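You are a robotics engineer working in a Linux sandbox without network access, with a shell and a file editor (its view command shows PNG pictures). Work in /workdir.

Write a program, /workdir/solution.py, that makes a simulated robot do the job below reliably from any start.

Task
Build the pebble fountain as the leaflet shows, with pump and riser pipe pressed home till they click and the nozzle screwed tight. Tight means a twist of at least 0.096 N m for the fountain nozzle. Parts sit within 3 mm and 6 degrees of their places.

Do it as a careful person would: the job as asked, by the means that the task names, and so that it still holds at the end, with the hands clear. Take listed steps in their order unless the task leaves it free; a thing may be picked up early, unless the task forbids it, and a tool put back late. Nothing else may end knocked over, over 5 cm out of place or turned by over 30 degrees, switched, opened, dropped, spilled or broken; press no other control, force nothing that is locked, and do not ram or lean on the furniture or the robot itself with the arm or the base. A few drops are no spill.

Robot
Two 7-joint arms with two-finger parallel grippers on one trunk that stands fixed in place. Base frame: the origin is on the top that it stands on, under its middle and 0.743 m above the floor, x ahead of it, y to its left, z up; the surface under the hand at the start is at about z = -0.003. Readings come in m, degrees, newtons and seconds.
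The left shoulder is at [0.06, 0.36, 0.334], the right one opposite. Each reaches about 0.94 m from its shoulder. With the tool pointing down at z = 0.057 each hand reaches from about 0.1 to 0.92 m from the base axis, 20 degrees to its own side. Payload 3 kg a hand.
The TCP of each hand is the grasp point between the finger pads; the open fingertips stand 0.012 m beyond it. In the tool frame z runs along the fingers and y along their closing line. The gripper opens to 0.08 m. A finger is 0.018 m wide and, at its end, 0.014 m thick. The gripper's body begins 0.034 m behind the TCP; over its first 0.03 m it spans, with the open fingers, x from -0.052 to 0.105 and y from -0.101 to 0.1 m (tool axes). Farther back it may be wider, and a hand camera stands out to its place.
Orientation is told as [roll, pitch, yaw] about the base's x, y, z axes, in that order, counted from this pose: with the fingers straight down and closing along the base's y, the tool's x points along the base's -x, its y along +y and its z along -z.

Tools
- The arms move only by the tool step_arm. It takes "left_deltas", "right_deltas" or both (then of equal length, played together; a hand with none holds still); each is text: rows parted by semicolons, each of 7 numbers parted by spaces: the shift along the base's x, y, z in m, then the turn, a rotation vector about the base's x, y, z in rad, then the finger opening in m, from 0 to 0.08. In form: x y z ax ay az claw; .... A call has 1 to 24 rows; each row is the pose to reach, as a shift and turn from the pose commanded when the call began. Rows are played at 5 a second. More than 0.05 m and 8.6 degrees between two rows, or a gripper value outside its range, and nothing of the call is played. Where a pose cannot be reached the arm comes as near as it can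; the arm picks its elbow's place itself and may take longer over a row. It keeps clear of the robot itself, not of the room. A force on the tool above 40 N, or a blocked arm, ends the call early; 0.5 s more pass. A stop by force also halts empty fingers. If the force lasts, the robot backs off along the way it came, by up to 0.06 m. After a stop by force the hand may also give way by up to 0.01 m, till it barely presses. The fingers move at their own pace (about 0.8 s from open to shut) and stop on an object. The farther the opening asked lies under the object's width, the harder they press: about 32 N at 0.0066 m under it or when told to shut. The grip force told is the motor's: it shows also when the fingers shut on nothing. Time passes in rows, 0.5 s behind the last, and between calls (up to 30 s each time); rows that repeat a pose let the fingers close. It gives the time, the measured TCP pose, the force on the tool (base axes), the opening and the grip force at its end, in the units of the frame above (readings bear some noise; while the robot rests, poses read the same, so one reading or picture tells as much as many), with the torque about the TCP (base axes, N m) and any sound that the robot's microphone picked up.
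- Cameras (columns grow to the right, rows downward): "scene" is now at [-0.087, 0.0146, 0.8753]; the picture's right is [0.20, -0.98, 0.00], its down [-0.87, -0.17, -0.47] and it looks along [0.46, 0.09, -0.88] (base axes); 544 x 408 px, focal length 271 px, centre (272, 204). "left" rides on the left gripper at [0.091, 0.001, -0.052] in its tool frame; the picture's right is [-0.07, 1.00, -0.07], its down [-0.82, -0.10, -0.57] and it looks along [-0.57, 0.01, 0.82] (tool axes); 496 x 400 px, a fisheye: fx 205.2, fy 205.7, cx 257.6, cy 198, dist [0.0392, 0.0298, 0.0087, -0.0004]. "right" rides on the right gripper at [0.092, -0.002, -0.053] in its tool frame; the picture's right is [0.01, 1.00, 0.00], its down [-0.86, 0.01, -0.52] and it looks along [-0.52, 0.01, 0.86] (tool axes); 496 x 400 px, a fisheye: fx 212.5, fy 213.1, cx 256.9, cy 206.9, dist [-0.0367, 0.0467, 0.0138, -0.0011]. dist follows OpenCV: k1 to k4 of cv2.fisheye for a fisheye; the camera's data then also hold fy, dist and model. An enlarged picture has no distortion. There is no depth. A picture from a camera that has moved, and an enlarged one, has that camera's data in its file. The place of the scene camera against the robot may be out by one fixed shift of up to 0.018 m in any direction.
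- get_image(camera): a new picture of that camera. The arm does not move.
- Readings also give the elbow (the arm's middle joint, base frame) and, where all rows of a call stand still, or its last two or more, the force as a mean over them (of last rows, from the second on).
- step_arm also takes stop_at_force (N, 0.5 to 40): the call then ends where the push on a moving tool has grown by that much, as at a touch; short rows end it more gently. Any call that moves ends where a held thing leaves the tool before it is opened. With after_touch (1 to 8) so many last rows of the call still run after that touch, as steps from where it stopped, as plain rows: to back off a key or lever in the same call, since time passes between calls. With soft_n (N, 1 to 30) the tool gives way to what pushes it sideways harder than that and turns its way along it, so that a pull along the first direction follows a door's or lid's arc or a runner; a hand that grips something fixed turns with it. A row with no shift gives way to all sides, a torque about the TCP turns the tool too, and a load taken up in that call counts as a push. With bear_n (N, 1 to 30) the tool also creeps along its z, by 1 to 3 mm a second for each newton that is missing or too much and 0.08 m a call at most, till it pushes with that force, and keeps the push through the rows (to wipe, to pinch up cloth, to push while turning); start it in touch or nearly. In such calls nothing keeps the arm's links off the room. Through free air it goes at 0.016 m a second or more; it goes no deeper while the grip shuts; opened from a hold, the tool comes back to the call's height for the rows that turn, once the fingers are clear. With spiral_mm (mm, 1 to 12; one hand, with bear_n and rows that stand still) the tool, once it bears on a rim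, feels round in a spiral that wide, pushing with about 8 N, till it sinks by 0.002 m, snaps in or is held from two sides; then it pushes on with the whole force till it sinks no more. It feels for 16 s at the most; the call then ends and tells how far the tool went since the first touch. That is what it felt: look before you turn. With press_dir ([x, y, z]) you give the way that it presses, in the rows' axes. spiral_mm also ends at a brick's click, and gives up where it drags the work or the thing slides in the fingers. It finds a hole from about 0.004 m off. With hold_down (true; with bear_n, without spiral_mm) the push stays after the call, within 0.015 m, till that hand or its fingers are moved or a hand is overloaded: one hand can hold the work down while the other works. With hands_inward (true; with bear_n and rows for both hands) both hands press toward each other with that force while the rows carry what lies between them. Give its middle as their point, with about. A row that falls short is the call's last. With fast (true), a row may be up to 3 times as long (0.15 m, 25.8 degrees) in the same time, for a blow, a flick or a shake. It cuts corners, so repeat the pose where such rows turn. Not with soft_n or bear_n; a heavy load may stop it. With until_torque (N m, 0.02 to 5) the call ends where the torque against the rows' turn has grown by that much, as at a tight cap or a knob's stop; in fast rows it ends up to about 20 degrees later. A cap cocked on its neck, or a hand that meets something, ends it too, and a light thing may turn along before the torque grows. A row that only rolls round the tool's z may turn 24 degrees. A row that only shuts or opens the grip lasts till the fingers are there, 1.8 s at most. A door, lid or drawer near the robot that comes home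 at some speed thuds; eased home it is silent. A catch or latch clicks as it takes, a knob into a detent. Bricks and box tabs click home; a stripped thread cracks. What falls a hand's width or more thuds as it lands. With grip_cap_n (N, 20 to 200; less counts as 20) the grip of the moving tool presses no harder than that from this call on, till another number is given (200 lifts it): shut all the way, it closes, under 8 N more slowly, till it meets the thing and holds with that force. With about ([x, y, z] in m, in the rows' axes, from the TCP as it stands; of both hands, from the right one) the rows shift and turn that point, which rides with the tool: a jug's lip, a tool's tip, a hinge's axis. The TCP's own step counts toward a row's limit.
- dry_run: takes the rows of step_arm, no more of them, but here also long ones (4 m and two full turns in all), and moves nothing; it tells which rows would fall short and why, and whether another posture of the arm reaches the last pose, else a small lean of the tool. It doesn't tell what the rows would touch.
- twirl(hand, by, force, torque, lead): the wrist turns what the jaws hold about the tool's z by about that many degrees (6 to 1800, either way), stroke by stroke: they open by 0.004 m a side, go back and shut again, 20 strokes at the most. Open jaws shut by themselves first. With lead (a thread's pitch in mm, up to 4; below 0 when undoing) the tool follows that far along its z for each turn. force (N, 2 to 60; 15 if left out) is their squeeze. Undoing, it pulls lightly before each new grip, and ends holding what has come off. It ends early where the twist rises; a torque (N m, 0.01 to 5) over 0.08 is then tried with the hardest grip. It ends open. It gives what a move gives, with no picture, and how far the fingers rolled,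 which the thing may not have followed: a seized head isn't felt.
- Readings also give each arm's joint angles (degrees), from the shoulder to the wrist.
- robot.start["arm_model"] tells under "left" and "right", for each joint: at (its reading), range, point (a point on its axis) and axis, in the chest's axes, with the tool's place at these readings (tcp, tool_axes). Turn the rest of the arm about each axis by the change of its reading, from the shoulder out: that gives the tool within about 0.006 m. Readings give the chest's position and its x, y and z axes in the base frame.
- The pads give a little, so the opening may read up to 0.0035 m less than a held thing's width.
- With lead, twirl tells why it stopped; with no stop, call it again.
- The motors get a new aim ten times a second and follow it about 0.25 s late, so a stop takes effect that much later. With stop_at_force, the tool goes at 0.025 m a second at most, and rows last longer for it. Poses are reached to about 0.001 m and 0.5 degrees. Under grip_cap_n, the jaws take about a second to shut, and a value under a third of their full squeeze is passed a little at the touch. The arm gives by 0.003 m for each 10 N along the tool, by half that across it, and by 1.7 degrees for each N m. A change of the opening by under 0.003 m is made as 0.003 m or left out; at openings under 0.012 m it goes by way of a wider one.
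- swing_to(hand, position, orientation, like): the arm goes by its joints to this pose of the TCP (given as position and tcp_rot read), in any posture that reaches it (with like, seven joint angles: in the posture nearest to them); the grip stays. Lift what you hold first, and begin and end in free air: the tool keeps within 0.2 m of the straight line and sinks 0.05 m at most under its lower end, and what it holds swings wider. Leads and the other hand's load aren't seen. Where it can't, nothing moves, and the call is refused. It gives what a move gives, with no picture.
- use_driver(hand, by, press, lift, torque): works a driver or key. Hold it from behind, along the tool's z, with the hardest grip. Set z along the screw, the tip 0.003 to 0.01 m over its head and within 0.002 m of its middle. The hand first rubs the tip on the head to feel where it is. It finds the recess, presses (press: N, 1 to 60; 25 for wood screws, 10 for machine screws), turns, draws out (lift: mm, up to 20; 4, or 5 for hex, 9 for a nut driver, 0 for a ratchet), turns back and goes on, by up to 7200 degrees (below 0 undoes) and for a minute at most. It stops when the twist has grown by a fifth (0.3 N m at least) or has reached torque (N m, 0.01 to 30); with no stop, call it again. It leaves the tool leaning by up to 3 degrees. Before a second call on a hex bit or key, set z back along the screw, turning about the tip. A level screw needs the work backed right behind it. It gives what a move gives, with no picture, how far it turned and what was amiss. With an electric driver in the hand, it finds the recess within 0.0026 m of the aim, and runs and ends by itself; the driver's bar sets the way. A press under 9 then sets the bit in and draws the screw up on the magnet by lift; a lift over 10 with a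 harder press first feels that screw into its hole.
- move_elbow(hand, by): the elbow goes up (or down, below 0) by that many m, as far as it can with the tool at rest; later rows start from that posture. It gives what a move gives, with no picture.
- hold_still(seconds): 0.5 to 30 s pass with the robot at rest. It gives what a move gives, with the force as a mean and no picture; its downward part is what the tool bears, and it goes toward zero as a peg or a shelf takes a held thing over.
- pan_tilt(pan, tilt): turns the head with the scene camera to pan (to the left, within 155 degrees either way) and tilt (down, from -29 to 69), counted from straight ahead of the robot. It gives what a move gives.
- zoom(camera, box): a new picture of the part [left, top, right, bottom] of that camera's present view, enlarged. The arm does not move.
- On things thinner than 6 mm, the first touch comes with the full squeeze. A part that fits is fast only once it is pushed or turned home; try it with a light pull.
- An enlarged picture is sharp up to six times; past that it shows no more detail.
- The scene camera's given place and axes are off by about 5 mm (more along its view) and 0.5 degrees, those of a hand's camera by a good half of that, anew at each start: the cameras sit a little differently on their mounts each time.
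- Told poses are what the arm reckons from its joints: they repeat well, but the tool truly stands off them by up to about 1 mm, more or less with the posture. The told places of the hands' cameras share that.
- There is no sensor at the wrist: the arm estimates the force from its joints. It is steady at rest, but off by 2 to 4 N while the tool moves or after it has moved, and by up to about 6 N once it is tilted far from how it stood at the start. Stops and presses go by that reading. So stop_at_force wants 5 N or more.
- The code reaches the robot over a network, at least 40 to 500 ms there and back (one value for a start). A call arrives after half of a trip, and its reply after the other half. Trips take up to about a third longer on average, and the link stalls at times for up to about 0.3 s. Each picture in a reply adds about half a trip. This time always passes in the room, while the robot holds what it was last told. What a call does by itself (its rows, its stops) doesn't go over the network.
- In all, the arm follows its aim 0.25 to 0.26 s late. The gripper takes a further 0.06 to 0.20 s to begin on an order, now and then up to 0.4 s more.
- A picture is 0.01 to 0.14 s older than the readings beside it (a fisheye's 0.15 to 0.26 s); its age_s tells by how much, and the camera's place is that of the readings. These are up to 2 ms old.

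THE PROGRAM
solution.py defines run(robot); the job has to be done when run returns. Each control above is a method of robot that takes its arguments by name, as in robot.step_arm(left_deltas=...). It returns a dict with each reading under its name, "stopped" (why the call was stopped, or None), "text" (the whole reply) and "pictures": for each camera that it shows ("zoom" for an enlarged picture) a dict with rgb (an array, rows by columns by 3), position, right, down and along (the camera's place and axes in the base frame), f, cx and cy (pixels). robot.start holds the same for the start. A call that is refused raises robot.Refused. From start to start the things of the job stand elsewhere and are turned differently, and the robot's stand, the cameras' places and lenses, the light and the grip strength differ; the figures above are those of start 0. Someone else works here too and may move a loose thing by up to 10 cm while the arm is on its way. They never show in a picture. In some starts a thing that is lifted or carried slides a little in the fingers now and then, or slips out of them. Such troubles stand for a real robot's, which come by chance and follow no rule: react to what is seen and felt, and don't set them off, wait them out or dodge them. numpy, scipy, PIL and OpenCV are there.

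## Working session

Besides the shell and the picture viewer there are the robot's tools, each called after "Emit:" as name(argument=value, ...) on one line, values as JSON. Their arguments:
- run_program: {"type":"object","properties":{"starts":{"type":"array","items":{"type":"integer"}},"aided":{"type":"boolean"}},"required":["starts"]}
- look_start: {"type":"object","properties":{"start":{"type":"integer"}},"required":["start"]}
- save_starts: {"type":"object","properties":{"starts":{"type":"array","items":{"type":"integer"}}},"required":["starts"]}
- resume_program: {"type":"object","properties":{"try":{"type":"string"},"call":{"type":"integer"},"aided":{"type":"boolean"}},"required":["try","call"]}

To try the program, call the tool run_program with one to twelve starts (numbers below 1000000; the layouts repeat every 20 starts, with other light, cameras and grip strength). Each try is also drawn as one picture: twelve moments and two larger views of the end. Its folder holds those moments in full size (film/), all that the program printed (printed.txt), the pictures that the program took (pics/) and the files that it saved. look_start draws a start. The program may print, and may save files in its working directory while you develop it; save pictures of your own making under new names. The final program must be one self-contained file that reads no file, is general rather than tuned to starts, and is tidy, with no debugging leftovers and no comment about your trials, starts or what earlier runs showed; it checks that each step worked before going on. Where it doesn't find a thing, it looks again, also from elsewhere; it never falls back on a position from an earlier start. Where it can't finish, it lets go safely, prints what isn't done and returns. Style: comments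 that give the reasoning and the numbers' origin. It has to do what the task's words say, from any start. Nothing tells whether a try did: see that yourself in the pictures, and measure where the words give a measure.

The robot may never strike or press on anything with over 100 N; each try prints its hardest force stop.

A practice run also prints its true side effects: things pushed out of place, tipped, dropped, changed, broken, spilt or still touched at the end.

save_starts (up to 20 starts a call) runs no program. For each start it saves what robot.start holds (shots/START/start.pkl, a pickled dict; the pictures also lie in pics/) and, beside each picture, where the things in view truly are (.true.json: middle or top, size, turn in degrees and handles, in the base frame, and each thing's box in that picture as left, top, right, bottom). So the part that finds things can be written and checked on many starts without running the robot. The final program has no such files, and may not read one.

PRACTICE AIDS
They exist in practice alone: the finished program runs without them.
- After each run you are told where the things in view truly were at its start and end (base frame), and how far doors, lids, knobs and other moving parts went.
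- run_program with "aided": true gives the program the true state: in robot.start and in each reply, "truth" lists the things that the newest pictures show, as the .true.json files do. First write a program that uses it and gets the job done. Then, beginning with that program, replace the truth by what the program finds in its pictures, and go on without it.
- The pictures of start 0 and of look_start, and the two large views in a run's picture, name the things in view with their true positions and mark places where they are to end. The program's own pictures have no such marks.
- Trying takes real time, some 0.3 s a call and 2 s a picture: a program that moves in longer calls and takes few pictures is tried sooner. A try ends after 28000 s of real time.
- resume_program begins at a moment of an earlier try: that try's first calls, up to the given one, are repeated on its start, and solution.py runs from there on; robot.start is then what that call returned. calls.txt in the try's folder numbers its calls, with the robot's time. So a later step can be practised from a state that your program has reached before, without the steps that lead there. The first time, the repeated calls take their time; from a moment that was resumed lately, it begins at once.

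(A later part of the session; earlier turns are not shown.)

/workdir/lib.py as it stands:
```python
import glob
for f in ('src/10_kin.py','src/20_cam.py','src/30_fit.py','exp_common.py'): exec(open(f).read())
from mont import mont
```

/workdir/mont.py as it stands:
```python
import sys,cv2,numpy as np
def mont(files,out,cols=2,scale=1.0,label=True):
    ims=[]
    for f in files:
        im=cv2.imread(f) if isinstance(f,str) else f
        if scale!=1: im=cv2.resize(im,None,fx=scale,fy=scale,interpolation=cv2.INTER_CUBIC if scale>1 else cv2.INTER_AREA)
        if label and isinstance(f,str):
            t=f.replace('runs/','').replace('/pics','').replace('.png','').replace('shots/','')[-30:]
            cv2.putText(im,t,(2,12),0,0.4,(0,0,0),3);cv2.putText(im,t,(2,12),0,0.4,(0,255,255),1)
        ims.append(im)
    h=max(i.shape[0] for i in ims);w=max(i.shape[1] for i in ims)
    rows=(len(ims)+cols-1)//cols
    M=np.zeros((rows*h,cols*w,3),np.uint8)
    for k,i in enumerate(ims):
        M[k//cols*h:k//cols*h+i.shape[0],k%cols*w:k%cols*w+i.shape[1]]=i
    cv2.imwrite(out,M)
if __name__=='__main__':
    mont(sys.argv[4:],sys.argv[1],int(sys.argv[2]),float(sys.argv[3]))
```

Emit:
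run_program(starts=[40,41,42,43,44,45,46,47,48,49], aided=true)

```text
start 40: the program ran to its end; ended at 25 s after 31 calls; force stops 0; side effects: none; picture: runs/027_start40/film.png
truly, at the start (base frame, m): fountain basin middle [0.407, 0.142, 0.028], turned -100.0 degrees; filter cartridge middle [0.433, 0.315, 0.014], turned -65.0 degrees; filter cartridge middle [0.247, 0.255, 0.014], turned 7.0 degrees; fountain deck middle [0.295, 0.474, 0.007], turned -22.0 degrees; candle cup middle [0.118, -0.174, 0.004], turned -132.0 degrees; tea light middle [0.478, -0.278, 0.005], turned -15.0 degrees; candle cup middle [0.297, -0.242, 0.004], turned 72.0 degrees; tea light middle [0.246, 0.032, 0.005], turned 12.0 degrees; grey pebble middle [0.361, -0.14, 0.006], turned 149.0 degrees; spacer ring middle [0.495, 0.598, 0.003], turned -51.0 degrees; red pebble middle [0.183, -0.261, 0.006], turned -8.0 degrees; spacer ring middle [0.652, 0.47, 0.003], turned 73.0 degrees; white pebble middle [0.506, -0.077, 0.006], turned 171.0 degrees; spacer ring middle [0.679, 0.259, 0.003], turned 88.0 degrees; black pebble middle [0.519, 0.063, 0.006], turned -14.0 degrees; spacer ring middle [0.287, 0.141, 0.003], turned -160.0 degrees
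truly, at the end (base frame, m): fountain basin middle [0.407, 0.142, 0.028], turned -100.0 degrees; filter cartridge middle [0.433, 0.315, 0.014], turned -65.0 degrees; filter cartridge middle [0.247, 0.255, 0.014], turned 7.0 degrees; fountain deck middle [0.295, 0.474, 0.007], turned -22.0 degrees; candle cup middle [0.118, -0.174, 0.004], turned -132.0 degrees; tea light middle [0.478, -0.278, 0.005], turned -15.0 degrees; candle cup middle [0.297, -0.242, 0.004], turned 72.0 degrees; tea light middle [0.246, 0.032, 0.005], turned 12.0 degrees; grey pebble middle [0.361, -0.14, 0.006], turned 149.0 degrees; spacer ring middle [0.495, 0.598, 0.003], turned -51.0 degrees; red pebble middle [0.183, -0.261, 0.006], turned -8.0 degrees; spacer ring middle [0.652, 0.47, 0.003], turned 73.0 degrees; white pebble middle [0.506, -0.077, 0.006], turned 171.0 degrees; spacer ring middle [0.679, 0.259, 0.003], turned 88.0 degrees; black pebble middle [0.519, 0.063, 0.006], turned -14.0 degrees; spacer ring middle [0.287, 0.141, 0.003], turned -160.0 degrees

start 41: the program ran to its end; ended at 33 s after 31 calls; force stops 0; side effects: none; picture: runs/027_start41/film.png
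truly, at the start (base frame, m): fountain basin middle [0.375, 0.143, 0.03], turned -98.0 degrees; filter cartridge middle [0.501, 0.022, 0.015], turned 147.0 degrees; filter cartridge middle [0.202, 0.015, 0.015], turned -48.0 degrees; fountain deck middle [0.208, 0.479, 0.008], turned -91.0 degrees; candle cup middle [0.361, -0.188, 0.005], turned -77.0 degrees; tea light middle [0.22, -0.067, 0.006], turned 49.0 degrees; candle cup middle [0.423, -0.064, 0.005], turned -138.0 degrees; tea light middle [0.511, -0.138, 0.006], turned -137.0 degrees; grey pebble middle [0.354, -0.277, 0.007], turned -178.0 degrees; spacer ring middle [0.198, 0.199, 0.004], turned -166.0 degrees; red pebble middle [0.124, -0.058, 0.007], turned -17.0 degrees; spacer ring middle [0.555, 0.246, 0.004], turned -122.0 degrees; white pebble middle [0.459, -0.196, 0.007], turned -156.0 degrees; spacer ring middle [0.4, 0.619, 0.004], turned -30.0 degrees; black pebble middle [0.062, -0.222, 0.007], turned 93.0 degrees; spacer ring middle [0.402, 0.487, 0.014], turned 64.0 degrees
truly, at the end (base frame, m): fountain basin middle [0.375, 0.143, 0.03], turned -98.0 degrees; filter cartridge middle [0.501, 0.022, 0.015], turned 147.0 degrees; filter cartridge middle [0.202, 0.015, 0.015], turned -48.0 degrees; fountain deck middle [0.208, 0.479, 0.008], turned -91.0 degrees; candle cup middle [0.361, -0.188, 0.005], turned -77.0 degrees; tea light middle [0.22, -0.067, 0.006], turned 49.0 degrees; candle cup middle [0.423, -0.064, 0.005], turned -138.0 degrees; tea light middle [0.511, -0.138, 0.006], turned -137.0 degrees; grey pebble middle [0.354, -0.277, 0.007], turned -178.0 degrees; spacer ring middle [0.198, 0.199, 0.004], turned -166.0 degrees; red pebble middle [0.124, -0.058,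 0.007], turned -17.0 degrees; spacer ring middle [0.555, 0.246, 0.004], turned -122.0 degrees; white pebble middle [0.459, -0.196, 0.007], turned -156.0 degrees; spacer ring middle [0.4, 0.619, 0.004], turned -30.0 degrees; black pebble middle [0.062, -0.222, 0.007], turned 93.0 degrees; spacer ring middle [0.402, 0.487, 0.014], turned 64.0 degrees

start 42: the program ran to its end; ended at 32 s after 31 calls; force stops 0; side effects: none; picture: runs/027_start42/film.png
truly, at the start (base frame, m): fountain basin middle [0.367, -0.01, 0.024], turned -91.0 degrees; filter cartridge middle [0.111, 0.184, 0.01], turned 76.0 degrees; filter cartridge middle [0.184, -0.439, 0.01], turned 149.0 degrees; fountain deck middle [0.235, 0.338, 0.003], turned -102.0 degrees; candle cup middle [0.525, -0.012, -0.001], turned -158.0 degrees; tea light middle [0.488, -0.104, 0.001], turned -155.0 degrees; candle cup middle [0.176, -0.298, -0.001], turned -75.0 degrees; tea light middle [0.552, -0.314, 0.001], turned -140.0 degrees; grey pebble middle [0.413, -0.482, 0.002], turned 54.0 degrees; spacer ring middle [0.462, 0.237, 0.009], turned 5.0 degrees; red pebble middle [0.3, -0.227, 0.002], turned 93.0 degrees; spacer ring middle [0.547, 0.209, -0.001], turned 115.0 degrees; white pebble middle [0.437, -0.295, 0.001], turned -123.0 degrees; spacer ring middle [0.481, 0.105, -0.001], turned 130.0 degrees; black pebble middle [0.187, -0.025, 0.001], turned -109.0 degrees; spacer ring middle [0.569, 0.086, -0.001], turned 100.0 degrees
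truly, at the end (base frame, m): fountain basin middle [0.367, -0.01, 0.024], turned -91.0 degrees; filter cartridge middle [0.111, 0.184, 0.01], turned 76.0 degrees; filter cartridge middle [0.184, -0.439, 0.01], turned 149.0 degrees; fountain deck middle [0.235, 0.338, 0.003], turned -102.0 degrees; candle cup middle [0.525, -0.012, -0.001], turned -158.0 degrees; tea light middle [0.488, -0.104, 0.001], turned -155.0 degrees; candle cup middle [0.176, -0.298, -0.001], turned -75.0 degrees; tea light middle [0.552, -0.314, 0.001], turned -140.0 degrees; grey pebble middle [0.413, -0.482, 0.002], turned 54.0 degrees; spacer ring middle [0.462, 0.237, 0.009], turned 5.0 degrees; red pebble middle [0.3, -0.227, 0.002], turned 93.0 degrees; spacer ring middle [0.547, 0.209, -0.001], turned 115.0 degrees; white pebble middle [0.437, -0.295, 0.001], turned -123.0 degrees; spacer ring middle [0.481, 0.105, -0.001], turned 130.0 degrees; black pebble middle [0.187, -0.025, 0.001], turned -109.0 degrees; spacer ring middle [0.569, 0.086, -0.001], turned 100.0 degrees

start 43: the program ran to its end; ended at 25 s after 31 calls; force stops 0; side effects: none; picture: runs/027_start43/film.png
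truly, at the start (base frame, m): fountain basin middle [0.393, -0.2, 0.028], turned -86.0 degrees; filter cartridge middle [0.157, 0.071, 0.013], turned -146.0 degrees; filter cartridge middle [0.213, 0.057, 0.013], turned 145.0 degrees; fountain deck middle [0.174, 0.204, 0.007], turned 13.0 degrees; candle cup middle [0.365, -0.537, 0.003], turned 70.0 degrees; tea light middle [0.518, -0.231, 0.005], turned -16.0 degrees; candle cup middle [0.296, -0.428, 0.003], turned -164.0 degrees; tea light middle [0.401, -0.364, 0.005], turned 141.0 degrees; grey pebble middle [0.515, -0.359, 0.006], turned -175.0 degrees; spacer ring middle [0.495, -0.072, 0.003], turned -129.0 degrees; red pebble middle [0.443, -0.511, 0.006], turned 117.0 degrees; spacer ring middle [0.581, 0.185, 0.003], turned -125.0 degrees; white pebble middle [0.259, -0.529, 0.005], turned -125.0 degrees; spacer ring middle [0.356, 0.037, 0.003], turned -64.0 degrees; black pebble middle [0.516, -0.666, 0.005], turned -163.0 degrees; spacer ring middle [0.549, -0.014, 0.003], turned 2.0 degrees
truly, at the end (base frame, m): fountain basin middle [0.393, -0.2, 0.028], turned -86.0 degrees; filter cartridge middle [0.157, 0.071, 0.013], turned -146.0 degrees; filter cartridge middle [0.213, 0.057, 0.013], turned 145.0 degrees; fountain deck middle [0.174, 0.204, 0.007], turned 13.0 degrees; candle cup middle [0.365, -0.537, 0.003], turned 70.0 degrees; tea light middle [0.518, -0.231, 0.005], turned -16.0 degrees; candle cup middle [0.296, -0.428, 0.003], turned -164.0 degrees; tea light middle [0.401, -0.364, 0.005], turned 141.0 degrees; grey pebble middle [0.515, -0.359, 0.006], turned -175.0 degrees; spacer ring middle [0.495, -0.072, 0.003], turned -129.0 degrees; red pebble middle [0.443, -0.511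, 0.006], turned 117.0 degrees; spacer ring middle [0.581, 0.185, 0.003], turned -125.0 degrees; white pebble middle [0.259, -0.529, 0.005], turned -125.0 degrees; spacer ring middle [0.356, 0.037, 0.003], turned -64.0 degrees; black pebble middle [0.516, -0.666, 0.005], turned -163.0 degrees; spacer ring middle [0.549, -0.014, 0.003], turned 2.0 degrees

start 44: the program ran to its end; ended at 24 s after 31 calls; force stops 0; side effects: none; picture: runs/027_start44/film.png
truly, at the start (base frame, m): fountain basin middle [0.227, 0.113, 0.025], turned 5.0 degrees; filter cartridge middle [0.021, 0.199, 0.01], turned 131.0 degrees; filter cartridge middle [0.093, -0.111, 0.01], turned 179.0 degrees; fountain deck middle [0.21, 0.339, 0.004], turned -77.0 degrees; candle cup middle [0.46, -0.204, 0.0], turned -47.0 degrees; tea light middle [0.25, -0.037, 0.002], turned -12.0 degrees; candle cup middle [0.41, -0.281, 0.0], turned 4.0 degrees; tea light middle [0.43, 0.034, 0.002], turned -91.0 degrees; grey pebble middle [0.297, -0.156, 0.003], turned -87.0 degrees; red pebble middle [0.45, -0.113, 0.003], turned 151.0 degrees; white pebble middle [0.307, -0.273, 0.002], turned -51.0 degrees; spacer ring middle [0.459, 0.278, 0.0], turned -49.0 degrees; black pebble middle [0.122, -0.237, 0.002], turned 14.0 degrees; spacer ring middle [0.513, 0.427, 0.0], turned -62.0 degrees; yellow pebble middle [0.014, -0.155, 0.002], turned -79.0 degrees; fountain pump middle [0.182, -0.15, 0.013], turned 118.0 degrees
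truly, at the end (base frame, m): fountain basin middle [0.227, 0.113, 0.025], turned 5.0 degrees; filter cartridge middle [0.021, 0.199, 0.01], turned 131.0 degrees; filter cartridge middle [0.093, -0.111, 0.01], turned 179.0 degrees; fountain deck middle [0.21, 0.339, 0.004], turned -77.0 degrees; candle cup middle [0.46, -0.204, 0.0], turned -47.0 degrees; tea light middle [0.25, -0.037, 0.002], turned -12.0 degrees; candle cup middle [0.41, -0.281, 0.0], turned 4.0 degrees; tea light middle [0.43, 0.034, 0.002], turned -91.0 degrees; grey pebble middle [0.297, -0.156, 0.003], turned -87.0 degrees; spacer ring middle [0.317, 0.509, 0.0], turned 162.0 degrees; red pebble middle [0.45, -0.113, 0.003], turned 151.0 degrees; spacer ring middle [0.344, 0.434, 0.009], turned -46.0 degrees; white pebble middle [0.307, -0.273, 0.002], turned -51.0 degrees; spacer ring middle [0.459, 0.278, 0.0], turned -49.0 degrees; black pebble middle [0.122, -0.237, 0.002], turned 14.0 degrees; spacer ring middle [0.513, 0.427, 0.0], turned -62.0 degrees

start 45: the program ran to its end; ended at 34 s after 31 calls; force stops 0; side effects: none; picture: runs/027_start45/film.png
truly, at the start (base frame, m): fountain basin middle [0.384, 0.085, 0.021], turned -107.0 degrees; filter cartridge middle [0.139, 0.061, 0.007], turned -85.0 degrees; filter cartridge middle [0.12, -0.19, 0.007], turned 1.0 degrees; fountain deck middle [0.255, 0.391, 0.001], turned 174.0 degrees; candle cup middle [0.242, -0.352, -0.003], turned -154.0 degrees; tea light middle [0.536, 0.119, -0.001], turned -148.0 degrees; candle cup middle [0.16, -0.264, -0.003], turned 88.0 degrees; tea light middle [0.533, 0.009, -0.001], turned 153.0 degrees; grey pebble middle [0.364, -0.153, 0.0], turned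 33.0 degrees; spacer ring middle [0.546, 0.524, -0.003], turned 134.0 degrees; red pebble middle [0.375, -0.267, 0.0], turned -174.0 degrees; spacer ring middle [0.531, 0.241, -0.003], turned -157.0 degrees; white pebble middle [0.195, -0.127, -0.001], turned -156.0 degrees; spacer ring middle [0.591, 0.202, -0.003], turned -141.0 degrees; black pebble middle [0.012, -0.107, -0.001], turned -34.0 degrees; spacer ring middle [0.527, 0.182, -0.003], turned -91.0 degrees
truly, at the end (base frame, m): fountain basin middle [0.384, 0.085, 0.021], turned -107.0 degrees; filter cartridge middle [0.139, 0.061, 0.007], turned -85.0 degrees; filter cartridge middle [0.12, -0.19, 0.007], turned 1.0 degrees; fountain deck middle [0.255, 0.391, 0.001], turned 174.0 degrees; candle cup middle [0.242, -0.352, -0.003], turned -154.0 degrees; tea light middle [0.536, 0.119, -0.001], turned -148.0 degrees; candle cup middle [0.16, -0.264, -0.003], turned 88.0 degrees; tea light middle [0.533, 0.009, -0.001], turned 153.0 degrees; grey pebble middle [0.364, -0.153, 0.0], turned 33.0 degrees; spacer ring middle [0.546, 0.524, -0.003], turned 134.0 degrees; red pebble middle [0.375, -0.267, 0.0], turned -174.0 degrees; spacer ring middle [0.531, 0.241, -0.003], turned -157.0 degrees; white pebble middle [0.195, -0.127, -0.001], turned -156.0 degrees; spacer ring middle [0.591, 0.202, -0.003], turned -141.0 degrees; black pebble middle [0.012, -0.107, -0.001], turned -34.0 degrees; spacer ring middle [0.527, 0.182, -0.003], turned -91.0 degrees

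start 46: the program ran to its end; ended at 30 s after 31 calls; force stops 0; side effects: none; picture: runs/027_start46/film.png
truly, at the start (base frame, m): fountain basin middle [0.374, 0.134, 0.021], turned -96.0 degrees; filter cartridge middle [0.243, 0.005, 0.007], turned -112.0 degrees; filter cartridge middle [0.244, 0.065, 0.007], turned -40.0 degrees; fountain deck middle [0.264, 0.456, 0.001], turned 17.0 degrees; candle cup middle [0.467, -0.162, -0.003], turned -90.0 degrees; tea light middle [0.493, -0.294, -0.001], turned 89.0 degrees; candle cup middle [0.227, -0.218, -0.003], turned -104.0 degrees; tea light middle [0.456, -0.232, -0.001], turned 121.0 degrees; grey pebble middle [0.317, -0.084, 0.0], turned -36.0 degrees; spacer ring middle [0.646, 0.506, -0.003], turned -24.0 degrees; red pebble middle [0.325, -0.207, 0.0], turned -109.0 degrees; spacer ring middle [0.679, 0.359, -0.003], turned -18.0 degrees; white pebble middle [0.12, 0.04, -0.001], turned -132.0 degrees; spacer ring middle [0.447, 0.339, 0.006], turned -121.0 degrees; black pebble middle [0.32, -0.344, -0.001], turned 148.0 degrees; spacer ring middle [0.513, 0.193, -0.003], turned 154.0 degrees
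truly, at the end (base frame, m): fountain basin middle [0.374, 0.134, 0.021], turned -96.0 degrees; filter cartridge middle [0.243, 0.005, 0.007], turned -112.0 degrees; filter cartridge middle [0.244, 0.065, 0.007], turned -40.0 degrees; fountain deck middle [0.264, 0.456, 0.001], turned 17.0 degrees; candle cup middle [0.467, -0.162, -0.003], turned -90.0 degrees; tea light middle [0.493, -0.294, -0.001], turned 89.0 degrees; candle cup middle [0.227, -0.218, -0.003], turned -104.0 degrees; tea light middle [0.456, -0.232, -0.001], turned 121.0 degrees; grey pebble middle [0.317, -0.084, 0.0], turned -36.0 degrees; spacer ring middle [0.646, 0.506, -0.003], turned -24.0 degrees; red pebble middle [0.325, -0.207, 0.0], turned -109.0 degrees; spacer ring middle [0.679, 0.359, -0.003], turned -18.0 degrees; white pebble middle [0.12, 0.04, -0.001], turned -132.0 degrees; spacer ring middle [0.447, 0.339, 0.006], turned -121.0 degrees; black pebble middle [0.32, -0.344, -0.001], turned 148.0 degrees; spacer ring middle [0.513, 0.193, -0.003], turned 154.0 degrees

start 47: the program ran to its end; ended at 41 s after 31 calls; force stops 0; side effects: none; picture: runs/027_start47/film.png
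truly, at the start (base frame, m): fountain basin middle [0.375, 0.102, 0.027], turned -88.0 degrees; filter cartridge middle [0.526, 0.213, 0.012], turned 159.0 degrees; filter cartridge middle [0.506, 0.118, 0.012], turned 140.0 degrees; fountain deck middle [0.347, 0.456, 0.005], turned -88.0 degrees; candle cup middle [0.405, -0.194, 0.002], turned -96.0 degrees; tea light middle [0.257, 0.036, 0.003], turned -87.0 degrees; candle cup middle [0.39, -0.315, 0.002], turned 94.0 degrees; tea light middle [0.299, -0.344, 0.003], turned 63.0 degrees; grey pebble middle [0.099, -0.174, 0.004], turned 128.0 degrees; spacer ring middle [0.579, 0.112, 0.001], turned -95.0 degrees; red pebble middle [0.26, -0.136, 0.004], turned -143.0 degrees; spacer ring middle [0.521, 0.028, 0.001], turned -33.0 degrees; white pebble middle [0.22, -0.254, 0.004], turned 45.0 degrees; spacer ring middle [0.499, 0.534, 0.001], turned -146.0 degrees; black pebble middle [0.107, -0.072, 0.004], turned 51.0 degrees; spacer ring middle [0.471, 0.493, 0.011], turned -158.0 degrees
truly, at the end (base frame, m): fountain basin middle [0.375, 0.102, 0.027], turned -88.0 degrees; filter cartridge middle [0.526, 0.213, 0.012], turned 159.0 degrees; filter cartridge middle [0.506, 0.118, 0.012], turned 140.0 degrees; fountain deck middle [0.347, 0.456, 0.005], turned -88.0 degrees; candle cup middle [0.405, -0.194, 0.002], turned -96.0 degrees; tea light middle [0.257, 0.036, 0.003], turned -87.0 degrees; candle cup middle [0.39, -0.315, 0.002], turned 94.0 degrees; tea light middle [0.299, -0.344, 0.003], turned 63.0 degrees; grey pebble middle [0.099, -0.174, 0.004], turned 128.0 degrees; spacer ring middle [0.579, 0.112, 0.001], turned -95.0 degrees; red pebble middle [0.26, -0.136, 0.004], turned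 -143.0 degrees; spacer ring middle [0.521, 0.028, 0.001], turned -33.0 degrees; white pebble middle [0.22, -0.254, 0.004], turned 45.0 degrees; spacer ring middle [0.499, 0.534, 0.001], turned -146.0 degrees; black pebble middle [0.107, -0.072, 0.004], turned 51.0 degrees; spacer ring middle [0.471, 0.493, 0.011], turned -158.0 degrees

start 48: the program ran to its end; ended at 40 s after 31 calls; force stops 0; side effects: none; picture: runs/027_start48/film.png
truly, at the start (base frame, m): fountain basin middle [0.41, 0.115, 0.026], turned -106.0 degrees; filter cartridge middle [0.271, -0.083, 0.011], turned 108.0 degrees; filter cartridge middle [0.187, 0.281, 0.011], turned 65.0 degrees; fountain deck middle [0.237, 0.52, 0.004], turned 81.0 degrees; candle cup middle [0.417, -0.08, 0.0], turned 173.0 degrees; tea light middle [0.405, -0.207, 0.002], turned -169.0 degrees; candle cup middle [0.497, -0.12, 0.0], turned 26.0 degrees; tea light middle [0.385, -0.326, 0.002], turned 112.0 degrees; grey pebble middle [0.286, -0.274, 0.003], turned -109.0 degrees; spacer ring middle [0.349, 0.296, 0.0], turned -160.0 degrees; red pebble middle [0.533, 0.067, 0.003], turned 38.0 degrees; spacer ring middle [0.466, 0.46, 0.01], turned -32.0 degrees; white pebble middle [0.094, 0.094, 0.002], turned 51.0 degrees; spacer ring middle [0.734, 0.318, 0.0], turned 177.0 degrees; black pebble middle [0.183, -0.246, 0.002], turned -162.0 degrees; spacer ring middle [0.636, 0.248, 0.0], turned -50.0 degrees
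truly, at the end (base frame, m): fountain basin middle [0.41, 0.115, 0.026], turned -106.0 degrees; filter cartridge middle [0.271, -0.083, 0.011], turned 108.0 degrees; filter cartridge middle [0.187, 0.281, 0.011], turned 65.0 degrees; fountain deck middle [0.237, 0.52, 0.004], turned 81.0 degrees; candle cup middle [0.417, -0.08, 0.0], turned 173.0 degrees; tea light middle [0.405, -0.207, 0.002], turned -169.0 degrees; candle cup middle [0.497, -0.12, 0.0], turned 26.0 degrees; tea light middle [0.385, -0.326, 0.002], turned 112.0 degrees; grey pebble middle [0.286, -0.274, 0.003], turned -109.0 degrees; spacer ring middle [0.349, 0.296, 0.0], turned -160.0 degrees; red pebble middle [0.533, 0.067, 0.003], turned 38.0 degrees; spacer ring middle [0.466, 0.46, 0.01], turned -32.0 degrees; white pebble middle [0.094, 0.094, 0.002], turned 51.0 degrees; spacer ring middle [0.734, 0.318, 0.0], turned 177.0 degrees; black pebble middle [0.183, -0.246, 0.002], turned -162.0 degrees; spacer ring middle [0.636, 0.248, 0.0], turned -50.0 degrees

start 49: the program ran to its end; ended at 32 s after 31 calls; force stops 0; side effects: none; picture: runs/027_start49/film.png
truly, at the start (base frame, m): fountain basin middle [0.406, 0.021, 0.022], turned -105.0 degrees; filter cartridge middle [0.106, 0.16, 0.008], turned 121.0 degrees; filter cartridge middle [0.36, -0.15, 0.008], turned 174.0 degrees; fountain deck middle [0.325, 0.361, 0.001], turned 100.0 degrees; candle cup middle [0.422, -0.19, -0.002], turned 154.0 degrees; tea light middle [0.249, -0.446, -0.001], turned -108.0 degrees; candle cup middle [0.503, -0.343, -0.002], turned -28.0 degrees; tea light middle [0.449, -0.273, -0.001], turned 76.0 degrees; grey pebble middle [0.384, -0.381, 0.0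], turned 89.0 degrees; spacer ring middle [0.649, 0.108, -0.003], turned -14.0 degrees; red pebble middle [0.099, -0.122, 0.0], turned 120.0 degrees; spacer ring middle [0.722, 0.26, -0.003], turned 169.0 degrees; white pebble middle [0.514, -0.171, 0.0], turned -119.0 degrees; spacer ring middle [0.538, 0.114, -0.003], turned -40.0 degrees; black pebble middle [0.241, -0.306, 0.0], turned 84.0 degrees; spacer ring middle [0.365, 0.203, -0.003], turned 64.0 degrees
truly, at the end (base frame, m): fountain basin middle [0.406, 0.021, 0.022], turned -105.0 degrees; filter cartridge middle [0.106, 0.16, 0.008], turned 121.0 degrees; filter cartridge middle [0.36, -0.15, 0.008], turned 174.0 degrees; fountain deck middle [0.325, 0.361, 0.001], turned 100.0 degrees; candle cup middle [0.422, -0.19, -0.002], turned 154.0 degrees; tea light middle [0.249, -0.446, -0.001], turned -108.0 degrees; candle cup middle [0.503, -0.343, -0.002], turned -28.0 degrees; tea light middle [0.449, -0.273, -0.001], turned 76.0 degrees; grey pebble middle [0.384, -0.381, 0.0], turned 89.0 degrees; spacer ring middle [0.649, 0.108, -0.003], turned -14.0 degrees; red pebble middle [0.099, -0.122, 0.0], turned 120.0 degrees; spacer ring middle [0.722, 0.26, -0.003], turned 169.0 degrees; white pebble middle [0.514, -0.171, 0.0], turned -119.0 degrees; spacer ring middle [0.538, 0.114, -0.003], turned -40.0 degrees; black pebble middle [0.241, -0.306, 0.0], turned 84.0 degrees; spacer ring middle [0.365, 0.203, -0.003], turned 64.0 degrees
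```

Emit:
run_program(starts=[52,53,54,55,56,57,58,59], aided=true)

```text
start 52: the program ran to its end; ended at 28 s after 31 calls; force stops 0; side effects: none; picture: runs/028_start52/film.png
truly, at the start (base frame, m): fountain basin middle [0.325, 0.124, 0.031], turned -90.0 degrees; filter cartridge middle [0.497, 0.008, 0.017], turned -64.0 degrees; filter cartridge middle [0.086, 0.22, 0.017], turned -174.0 degrees; fountain deck middle [0.244, 0.393, 0.01], turned -88.0 degrees; candle cup middle [0.346, -0.172, 0.006], turned 19.0 degrees; tea light middle [0.542, 0.189, 0.008], turned -179.0 degrees; candle cup middle [0.452, -0.111, 0.006], turned 85.0 degrees; tea light middle [0.511, -0.218, 0.008], turned -5.0 degrees; grey pebble middle [0.144, 0.064, 0.009], turned 26.0 degrees; spacer ring middle [0.244, 0.548, 0.006], turned -141.0 degrees; red pebble middle [0.435, -0.281, 0.009], turned -98.0 degrees; spacer ring middle [0.211, 0.165, 0.006], turned -108.0 degrees; white pebble middle [0.561, -0.294, 0.008], turned 101.0 degrees; spacer ring middle [0.559, 0.291, 0.006], turned -30.0 degrees; black pebble middle [0.225, -0.231, 0.008], turned -3.0 degrees; spacer ring middle [0.35, 0.406, 0.016], turned 114.0 degrees
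truly, at the end (base frame, m): fountain basin middle [0.325, 0.124, 0.031], turned -90.0 degrees; filter cartridge middle [0.497, 0.008, 0.017], turned -64.0 degrees; filter cartridge middle [0.086, 0.22, 0.017], turned -174.0 degrees; fountain deck middle [0.244, 0.393, 0.01], turned -88.0 degrees; candle cup middle [0.346, -0.172, 0.006], turned 19.0 degrees; tea light middle [0.542, 0.189, 0.008], turned -179.0 degrees; candle cup middle [0.452, -0.111, 0.006], turned 85.0 degrees; tea light middle [0.511, -0.218, 0.008], turned -5.0 degrees; grey pebble middle [0.144, 0.064, 0.009], turned 26.0 degrees; spacer ring middle [0.244, 0.548, 0.006], turned -141.0 degrees; red pebble middle [0.435, -0.281, 0.009], turned -98.0 degrees; spacer ring middle [0.211, 0.165, 0.006], turned -108.0 degrees; white pebble middle [0.561, -0.294, 0.008], turned 101.0 degrees; spacer ring middle [0.559, 0.291, 0.006], turned -30.0 degrees; black pebble middle [0.225, -0.231, 0.008], turned -3.0 degrees; spacer ring middle [0.35, 0.406, 0.016], turned 114.0 degrees

start 53: the program ran to its end; ended at 25 s after 31 calls; force stops 0; side effects: none; picture: runs/028_start53/film.png
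truly, at the start (base frame, m): fountain basin middle [0.337, 0.098, 0.027], turned -79.0 degrees; filter cartridge middle [0.14, 0.057, 0.012], turned -32.0 degrees; filter cartridge middle [0.223, 0.096, 0.012], turned 128.0 degrees; fountain deck middle [0.222, 0.373, 0.005], turned -85.0 degrees; candle cup middle [0.431, -0.154, 0.001], turned -94.0 degrees; tea light middle [0.486, 0.02, 0.003], turned 30.0 degrees; candle cup middle [0.455, -0.094, 0.001], turned -103.0 degrees; tea light middle [0.501, -0.279, 0.003], turned 105.0 degrees; grey pebble middle [0.169, -0.198, 0.004], turned 103.0 degrees; red pebble middle [0.317, -0.095, 0.004], turned 8.0 degrees; spacer ring middle [0.462, 0.136, 0.001], turned 6.0 degrees; white pebble middle [0.386, -0.295, 0.003], turned 103.0 degrees; spacer ring middle [0.556, 0.337, 0.001], turned -141.0 degrees; black pebble middle [0.278, -0.191, 0.003], turned -105.0 degrees; spacer ring middle [0.636, 0.277, 0.001], turned 1.0 degrees; yellow pebble middle [0.333, -0.334, 0.003], turned 148.0 degrees
truly, at the end (base frame, m): fountain basin middle [0.337, 0.098, 0.027], turned -79.0 degrees; filter cartridge middle [0.14, 0.057, 0.012], turned -32.0 degrees; filter cartridge middle [0.223, 0.096, 0.012], turned 128.0 degrees; fountain deck middle [0.222, 0.373, 0.005], turned -85.0 degrees; candle cup middle [0.431, -0.154, 0.001], turned -94.0 degrees; tea light middle [0.486, 0.02, 0.003], turned 30.0 degrees; candle cup middle [0.455, -0.094, 0.001], turned -103.0 degrees; tea light middle [0.501, -0.279, 0.003], turned 105.0 degrees; grey pebble middle [0.169, -0.198, 0.004], turned 103.0 degrees; spacer ring middle [0.04, 0.227, 0.001], turned 7.0 degrees; red pebble middle [0.317, -0.095, 0.004], turned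 8.0 degrees; spacer ring middle [0.462, 0.136, 0.001], turned 6.0 degrees; white pebble middle [0.386, -0.295, 0.003], turned 103.0 degrees; spacer ring middle [0.556, 0.337, 0.001], turned -141.0 degrees; black pebble middle [0.278, -0.191, 0.003], turned -105.0 degrees; spacer ring middle [0.636, 0.277, 0.001], turned 1.0 degrees

start 54: the program ran to its end; ended at 32 s after 31 calls; force stops 0; side effects: none; picture: runs/028_start54/film.png
truly, at the start (base frame, m): fountain basin middle [0.361, 0.104, 0.027], turned -98.0 degrees; filter cartridge middle [0.135, 0.172, 0.013], turned 101.0 degrees; filter cartridge middle [0.259, 0.184, 0.013], turned 175.0 degrees; fountain deck middle [0.347, 0.399, 0.006], turned -98.0 degrees; candle cup middle [0.279, -0.283, 0.003], turned 56.0 degrees; tea light middle [0.34, -0.084, 0.004], turned 17.0 degrees; candle cup middle [0.184, -0.224, 0.003], turned 178.0 degrees; tea light middle [0.354, -0.307, 0.004], turned 77.0 degrees; grey pebble middle [0.036, -0.169, 0.005], turned 56.0 degrees; spacer ring middle [0.644, 0.377, 0.002], turned 57.0 degrees; red pebble middle [0.366, -0.4, 0.005], turned -43.0 degrees; spacer ring middle [0.195, 0.26, 0.002], turned -148.0 degrees; white pebble middle [0.545, 0.139, 0.004], turned -101.0 degrees; spacer ring middle [0.51, 0.385, 0.012], turned 60.0 degrees; black pebble middle [0.414, -0.197, 0.004], turned -113.0 degrees; spacer ring middle [0.636, 0.175, 0.002], turned 109.0 degrees
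truly, at the end (base frame, m): fountain basin middle [0.361, 0.104, 0.027], turned -98.0 degrees; filter cartridge middle [0.135, 0.172, 0.013], turned 101.0 degrees; filter cartridge middle [0.259, 0.184, 0.013], turned 175.0 degrees; fountain deck middle [0.347, 0.399, 0.006], turned -98.0 degrees; candle cup middle [0.279, -0.283, 0.003], turned 56.0 degrees; tea light middle [0.34, -0.084, 0.004], turned 17.0 degrees; candle cup middle [0.184, -0.224, 0.003], turned 178.0 degrees; tea light middle [0.354, -0.307, 0.004], turned 77.0 degrees; grey pebble middle [0.036, -0.169, 0.005], turned 56.0 degrees; spacer ring middle [0.644, 0.377, 0.002], turned 57.0 degrees; red pebble middle [0.366, -0.4, 0.005], turned -43.0 degrees; spacer ring middle [0.195, 0.26, 0.002], turned -148.0 degrees; white pebble middle [0.545, 0.139, 0.004], turned -101.0 degrees; spacer ring middle [0.51, 0.385, 0.012], turned 60.0 degrees; black pebble middle [0.414, -0.197, 0.004], turned -113.0 degrees; spacer ring middle [0.636, 0.175, 0.002], turned 109.0 degrees

start 55: the program ran to its end; ended at 36 s after 31 calls; force stops 0; side effects: none; picture: runs/028_start55/film.png
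truly, at the start (base frame, m): fountain basin middle [0.423, -0.178, 0.025], turned 178.0 degrees; filter cartridge middle [0.204, -0.137, 0.011], turned 161.0 degrees; filter cartridge middle [0.113, -0.123, 0.011], turned 24.0 degrees; fountain deck middle [0.22, 0.12, 0.004], turned 24.0 degrees; candle cup middle [0.211, -0.532, 0.001], turned -168.0 degrees; tea light middle [0.509, -0.574, 0.002], turned 157.0 degrees; candle cup middle [0.507, -0.352, 0.001], turned -151.0 degrees; tea light middle [0.496, -0.449, 0.002], turned -156.0 degrees; grey pebble middle [0.496, -0.684, 0.003], turned -74.0 degrees; spacer ring middle [0.581, -0.012, 0.0], turned -157.0 degrees; red pebble middle [0.393, -0.337, 0.003], turned -67.0 degrees; spacer ring middle [0.194, -0.214, 0.0], turned 128.0 degrees; white pebble middle [0.157, -0.628, 0.003], turned 173.0 degrees; spacer ring middle [0.628, -0.172, 0.0], turned -155.0 degrees; black pebble middle [0.336, -0.474, 0.003], turned -104.0 degrees; spacer ring middle [0.438, 0.0, 0.01], turned 69.0 degrees
truly, at the end (base frame, m): fountain basin middle [0.423, -0.178, 0.025], turned 178.0 degrees; filter cartridge middle [0.204, -0.137, 0.011], turned 161.0 degrees; filter cartridge middle [0.113, -0.123, 0.011], turned 24.0 degrees; fountain deck middle [0.22, 0.12, 0.004], turned 24.0 degrees; candle cup middle [0.211, -0.532, 0.001], turned -168.0 degrees; tea light middle [0.509, -0.574, 0.002], turned 157.0 degrees; candle cup middle [0.507, -0.352, 0.001], turned -151.0 degrees; tea light middle [0.496, -0.449, 0.002], turned -156.0 degrees; grey pebble middle [0.496, -0.684, 0.003], turned -74.0 degrees; spacer ring middle [0.581, -0.012, 0.0], turned -157.0 degrees; red pebble middle [0.393, -0.337,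 0.003], turned -67.0 degrees; spacer ring middle [0.194, -0.214, 0.0], turned 128.0 degrees; white pebble middle [0.157, -0.628, 0.003], turned 173.0 degrees; spacer ring middle [0.628, -0.172, 0.0], turned -155.0 degrees; black pebble middle [0.336, -0.474, 0.003], turned -104.0 degrees; spacer ring middle [0.438, 0.0, 0.01], turned 69.0 degrees

start 56: the program ran to its end; ended at 28 s after 31 calls; force stops 0; side effects: none; picture: runs/028_start56/film.png
truly, at the start (base frame, m): fountain basin middle [0.33, -0.063, 0.031], turned -80.0 degrees; filter cartridge middle [0.2, -0.197, 0.017], turned 36.0 degrees; filter cartridge middle [0.547, -0.196, 0.017], turned -27.0 degrees; fountain deck middle [0.221, 0.176, 0.01], turned 174.0 degrees; candle cup middle [0.516, -0.112, 0.006], turned -103.0 degrees; tea light middle [0.545, -0.31, 0.008], turned 148.0 degrees; candle cup middle [0.455, -0.32, 0.006], turned -89.0 degrees; tea light middle [0.485, -0.419, 0.008], turned -101.0 degrees; grey pebble middle [0.235, -0.264, 0.009], turned 5.0 degrees; spacer ring middle [0.62, 0.264, 0.006], turned -8.0 degrees; red pebble middle [0.239, -0.399, 0.009], turned 86.0 degrees; spacer ring middle [0.491, -0.028, 0.006], turned -38.0 degrees; white pebble middle [0.343, -0.344, 0.008], turned -74.0 degrees; spacer ring middle [0.441, 0.174, 0.016], turned -36.0 degrees; black pebble middle [0.302, -0.458, 0.008], turned -114.0 degrees; spacer ring middle [0.517, 0.053, 0.006], turned -172.0 degrees
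truly, at the end (base frame, m): fountain basin middle [0.33, -0.063, 0.031], turned -80.0 degrees; filter cartridge middle [0.2, -0.197, 0.017], turned 36.0 degrees; filter cartridge middle [0.547, -0.196, 0.017], turned -27.0 degrees; fountain deck middle [0.221, 0.176, 0.01], turned 174.0 degrees; candle cup middle [0.516, -0.112, 0.006], turned -103.0 degrees; tea light middle [0.545, -0.31, 0.008], turned 148.0 degrees; candle cup middle [0.455, -0.32, 0.006], turned -89.0 degrees; tea light middle [0.485, -0.419, 0.008], turned -101.0 degrees; grey pebble middle [0.235, -0.264, 0.009], turned 5.0 degrees; spacer ring middle [0.62, 0.264, 0.006], turned -8.0 degrees; red pebble middle [0.239, -0.399, 0.009], turned 86.0 degrees; spacer ring middle [0.491, -0.028, 0.006], turned -38.0 degrees; white pebble middle [0.343, -0.344, 0.008], turned -74.0 degrees; spacer ring middle [0.441, 0.174, 0.016], turned -36.0 degrees; black pebble middle [0.302, -0.458, 0.008], turned -114.0 degrees; spacer ring middle [0.517, 0.053, 0.006], turned -172.0 degrees

start 57: the program ran to its end; ended at 27 s after 31 calls; force stops 0; side effects: none; picture: runs/028_start57/film.png
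truly, at the start (base frame, m): fountain basin middle [0.443, 0.139, 0.031], turned 167.0 degrees; filter cartridge middle [0.251, -0.062, 0.016], turned 73.0 degrees; filter cartridge middle [0.312, -0.131, 0.016], turned 174.0 degrees; fountain deck middle [0.378, 0.431, 0.009], turned -85.0 degrees; candle cup middle [0.423, -0.272, 0.005], turned -176.0 degrees; tea light middle [0.145, -0.158, 0.007], turned -42.0 degrees; candle cup middle [0.387, -0.15, 0.005], turned 96.0 degrees; tea light middle [0.224, 0.102, 0.007], turned 176.0 degrees; grey pebble middle [0.142, -0.054, 0.008], turned -47.0 degrees; spacer ring middle [0.763, 0.284, 0.005], turned 63.0 degrees; red pebble middle [0.353, -0.242, 0.008], turned 78.0 degrees; spacer ring middle [0.77, 0.388, 0.005], turned 140.0 degrees; white pebble middle [0.234, -0.204, 0.007], turned 8.0 degrees; spacer ring middle [0.298, 0.272, 0.005], turned -23.0 degrees; black pebble middle [0.388, -0.043, 0.007], turned -113.0 degrees; spacer ring middle [0.567, 0.543, 0.005], turned 16.0 degrees
truly, at the end (base frame, m): fountain basin middle [0.443, 0.139, 0.031], turned 167.0 degrees; filter cartridge middle [0.251, -0.062, 0.016], turned 73.0 degrees; filter cartridge middle [0.312, -0.131, 0.016], turned 174.0 degrees; fountain deck middle [0.378, 0.431, 0.009], turned -85.0 degrees; candle cup middle [0.423, -0.272, 0.005], turned -176.0 degrees; tea light middle [0.145, -0.158, 0.007], turned -42.0 degrees; candle cup middle [0.387, -0.15, 0.005], turned 96.0 degrees; tea light middle [0.224, 0.102, 0.007], turned 176.0 degrees; grey pebble middle [0.142, -0.054, 0.008], turned -47.0 degrees; spacer ring middle [0.763, 0.284, 0.005], turned 63.0 degrees; red pebble middle [0.353, -0.242, 0.008],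 turned 78.0 degrees; spacer ring middle [0.77, 0.388, 0.005], turned 140.0 degrees; white pebble middle [0.234, -0.204, 0.007], turned 8.0 degrees; spacer ring middle [0.298, 0.272, 0.005], turned -23.0 degrees; black pebble middle [0.388, -0.043, 0.007], turned -113.0 degrees; spacer ring middle [0.567, 0.543, 0.005], turned 16.0 degrees

start 58: the program ran to its end; ended at 41 s after 31 calls; force stops 0; side effects: none; picture: runs/028_start58/film.png
truly, at the start (base frame, m): fountain basin middle [0.369, 0.103, 0.021], turned -101.0 degrees; filter cartridge middle [0.235, 0.169, 0.007], turned -109.0 degrees; filter cartridge middle [0.252, -0.101, 0.007], turned 114.0 degrees; fountain deck middle [0.315, 0.423, 0.0], turned -104.0 degrees; candle cup middle [0.491, -0.023, -0.003], turned 159.0 degrees; tea light middle [0.449, -0.317, -0.002], turned -26.0 degrees; candle cup middle [0.19, 0.009, -0.003], turned -170.0 degrees; tea light middle [0.522, 0.17, -0.002], turned -65.0 degrees; grey pebble middle [0.327, -0.183, -0.001], turned 113.0 degrees; spacer ring middle [0.627, 0.29, -0.004], turned 174.0 degrees; red pebble middle [0.091, -0.219, -0.001], turned -11.0 degrees; spacer ring middle [0.681, 0.454, -0.004], turned -147.0 degrees; white pebble middle [0.196, -0.301, -0.001], turned -179.0 degrees; black pebble middle [0.334, -0.343, -0.001], turned -83.0 degrees; spacer ring middle [0.5, 0.118, -0.004], turned 68.0 degrees; yellow pebble middle [0.491, -0.14, -0.002], turned 57.0 degrees
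truly, at the end (base frame, m): fountain basin middle [0.369, 0.103, 0.021], turned -101.0 degrees; filter cartridge middle [0.235, 0.169, 0.007], turned -109.0 degrees; filter cartridge middle [0.252, -0.101, 0.007], turned 114.0 degrees; fountain deck middle [0.315, 0.423, 0.0], turned -104.0 degrees; candle cup middle [0.491, -0.023, -0.003], turned 159.0 degrees; tea light middle [0.449, -0.317, -0.002], turned -26.0 degrees; candle cup middle [0.19, 0.009, -0.003], turned -170.0 degrees; tea light middle [0.522, 0.17, -0.002], turned -65.0 degrees; grey pebble middle [0.327, -0.183, -0.001], turned 113.0 degrees; spacer ring middle [0.627, 0.29, -0.004], turned 174.0 degrees; red pebble middle [0.091, -0.219, -0.001], turned -11.0 degrees; spacer ring middle [0.681, 0.454, -0.004], turned -147.0 degrees; white pebble middle [0.196, -0.301, -0.001], turned -179.0 degrees; spacer ring middle [0.197, 0.356, -0.004], turned -117.0 degrees; black pebble middle [0.334, -0.343, -0.001], turned -83.0 degrees; spacer ring middle [0.5, 0.118, -0.004], turned 68.0 degrees

start 59: the program ran to its end; ended at 32 s after 31 calls; force stops 0; side effects: none; picture: runs/028_start59/film.png
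truly, at the start (base frame, m): fountain basin middle [0.402, 0.095, 0.028], turned -98.0 degrees; filter cartridge middle [0.217, 0.186, 0.014], turned -50.0 degrees; filter cartridge middle [0.159, 0.235, 0.014], turned -30.0 degrees; fountain deck middle [0.366, 0.378, 0.007], turned -112.0 degrees; candle cup middle [0.134, -0.001, 0.004], turned -96.0 degrees; tea light middle [0.616, 0.051, 0.005], turned -136.0 degrees; candle cup middle [0.466, -0.37, 0.004], turned 46.0 degrees; tea light middle [0.34, -0.288, 0.005], turned 70.0 degrees; grey pebble middle [0.265, -0.121, 0.006], turned -113.0 degrees; spacer ring middle [0.679, 0.298, 0.003], turned 88.0 degrees; red pebble middle [0.385, -0.399, 0.006], turned -102.0 degrees; spacer ring middle [0.671, 0.341, 0.003], turned -69.0 degrees; white pebble middle [0.46, -0.178, 0.006], turned -42.0 degrees; spacer ring middle [0.712, 0.123, 0.003], turned 6.0 degrees; black pebble middle [0.355, -0.092, 0.006], turned -86.0 degrees; spacer ring middle [0.545, 0.383, 0.013], turned 167.0 degrees
truly, at the end (base frame, m): fountain basin middle [0.402, 0.095, 0.028], turned -98.0 degrees; filter cartridge middle [0.217, 0.186, 0.014], turned -50.0 degrees; filter cartridge middle [0.159, 0.235, 0.014], turned -30.0 degrees; fountain deck middle [0.366, 0.378, 0.007], turned -112.0 degrees; candle cup middle [0.134, -0.001, 0.004], turned -96.0 degrees; tea light middle [0.616, 0.051, 0.005], turned -136.0 degrees; candle cup middle [0.466, -0.37, 0.004], turned 46.0 degrees; tea light middle [0.34, -0.288, 0.005], turned 70.0 degrees; grey pebble middle [0.265, -0.121, 0.006], turned -113.0 degrees; spacer ring middle [0.679, 0.298, 0.003], turned 88.0 degrees; red pebble middle [0.385, -0.399, 0.006],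 turned -102.0 degrees; spacer ring middle [0.671, 0.341, 0.003], turned -69.0 degrees; white pebble middle [0.46, -0.178, 0.006], turned -42.0 degrees; spacer ring middle [0.712, 0.123, 0.003], turned 6.0 degrees; black pebble middle [0.355, -0.092, 0.006], turned -86.0 degrees; spacer ring middle [0.545, 0.383, 0.013], turned 167.0 degrees
```

```bash
cd /workdir && cat >> lib.py <<'E'
SURV=sorted(glob.glob('runs/02[78]_start*/survey.pkl'))
def surv(s): return pickle.load(open([f for f in SURV if f'start{s}/' in f][0],'rb'))
E
cat > t6.py <<'E'
exec(open('lib.py').read())
import collections
ims=[]
for s in (55,52,58):
    S=surv(s)
    ims+=[S['pics'][i][2]['rgb'][:,:,::-1].copy() for i in (0,9,10,11,13)]
for f in SURV:
    S=pickle.load(open(f,'rb'));print(f[14:16],len(S['truth']),[(t['name'][-6:],t['centre']) for t in S['truth'] if t['name'][-4:] in('pipe','pump','zzle')],end=' ');print({t['name'] for t in S['truth']}-{t['name'] for t in surv(40)['truth']})
print({t['name'] for t in surv(40)['truth']})
mont(ims,'tmp/a.png',5,.7)
E
python3 t6.py
```

```text
40 16 [] set()
41 16 [] set()
42 16 [] set()
43 16 [] set()
44 18 [('n pump', [0.182, -0.15, 0.013])] {'fountain pump', 'yellow pebble'}
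45 16 [] set()
46 16 [] set()
47 16 [] set()
48 16 [] set()
49 16 [] set()
52 16 [] set()
53 17 [] {'yellow pebble'}
54 16 [] set()
55 16 [] set()
56 16 [] set()
57 16 [] set()
58 17 [] {'yellow pebble'}
59 16 [] set()
{'filter cartridge', 'candle cup', 'white pebble', 'grey pebble', 'fountain deck', 'black pebble', 'fountain basin', 'red pebble', 'tea light', 'spacer ring'}
```

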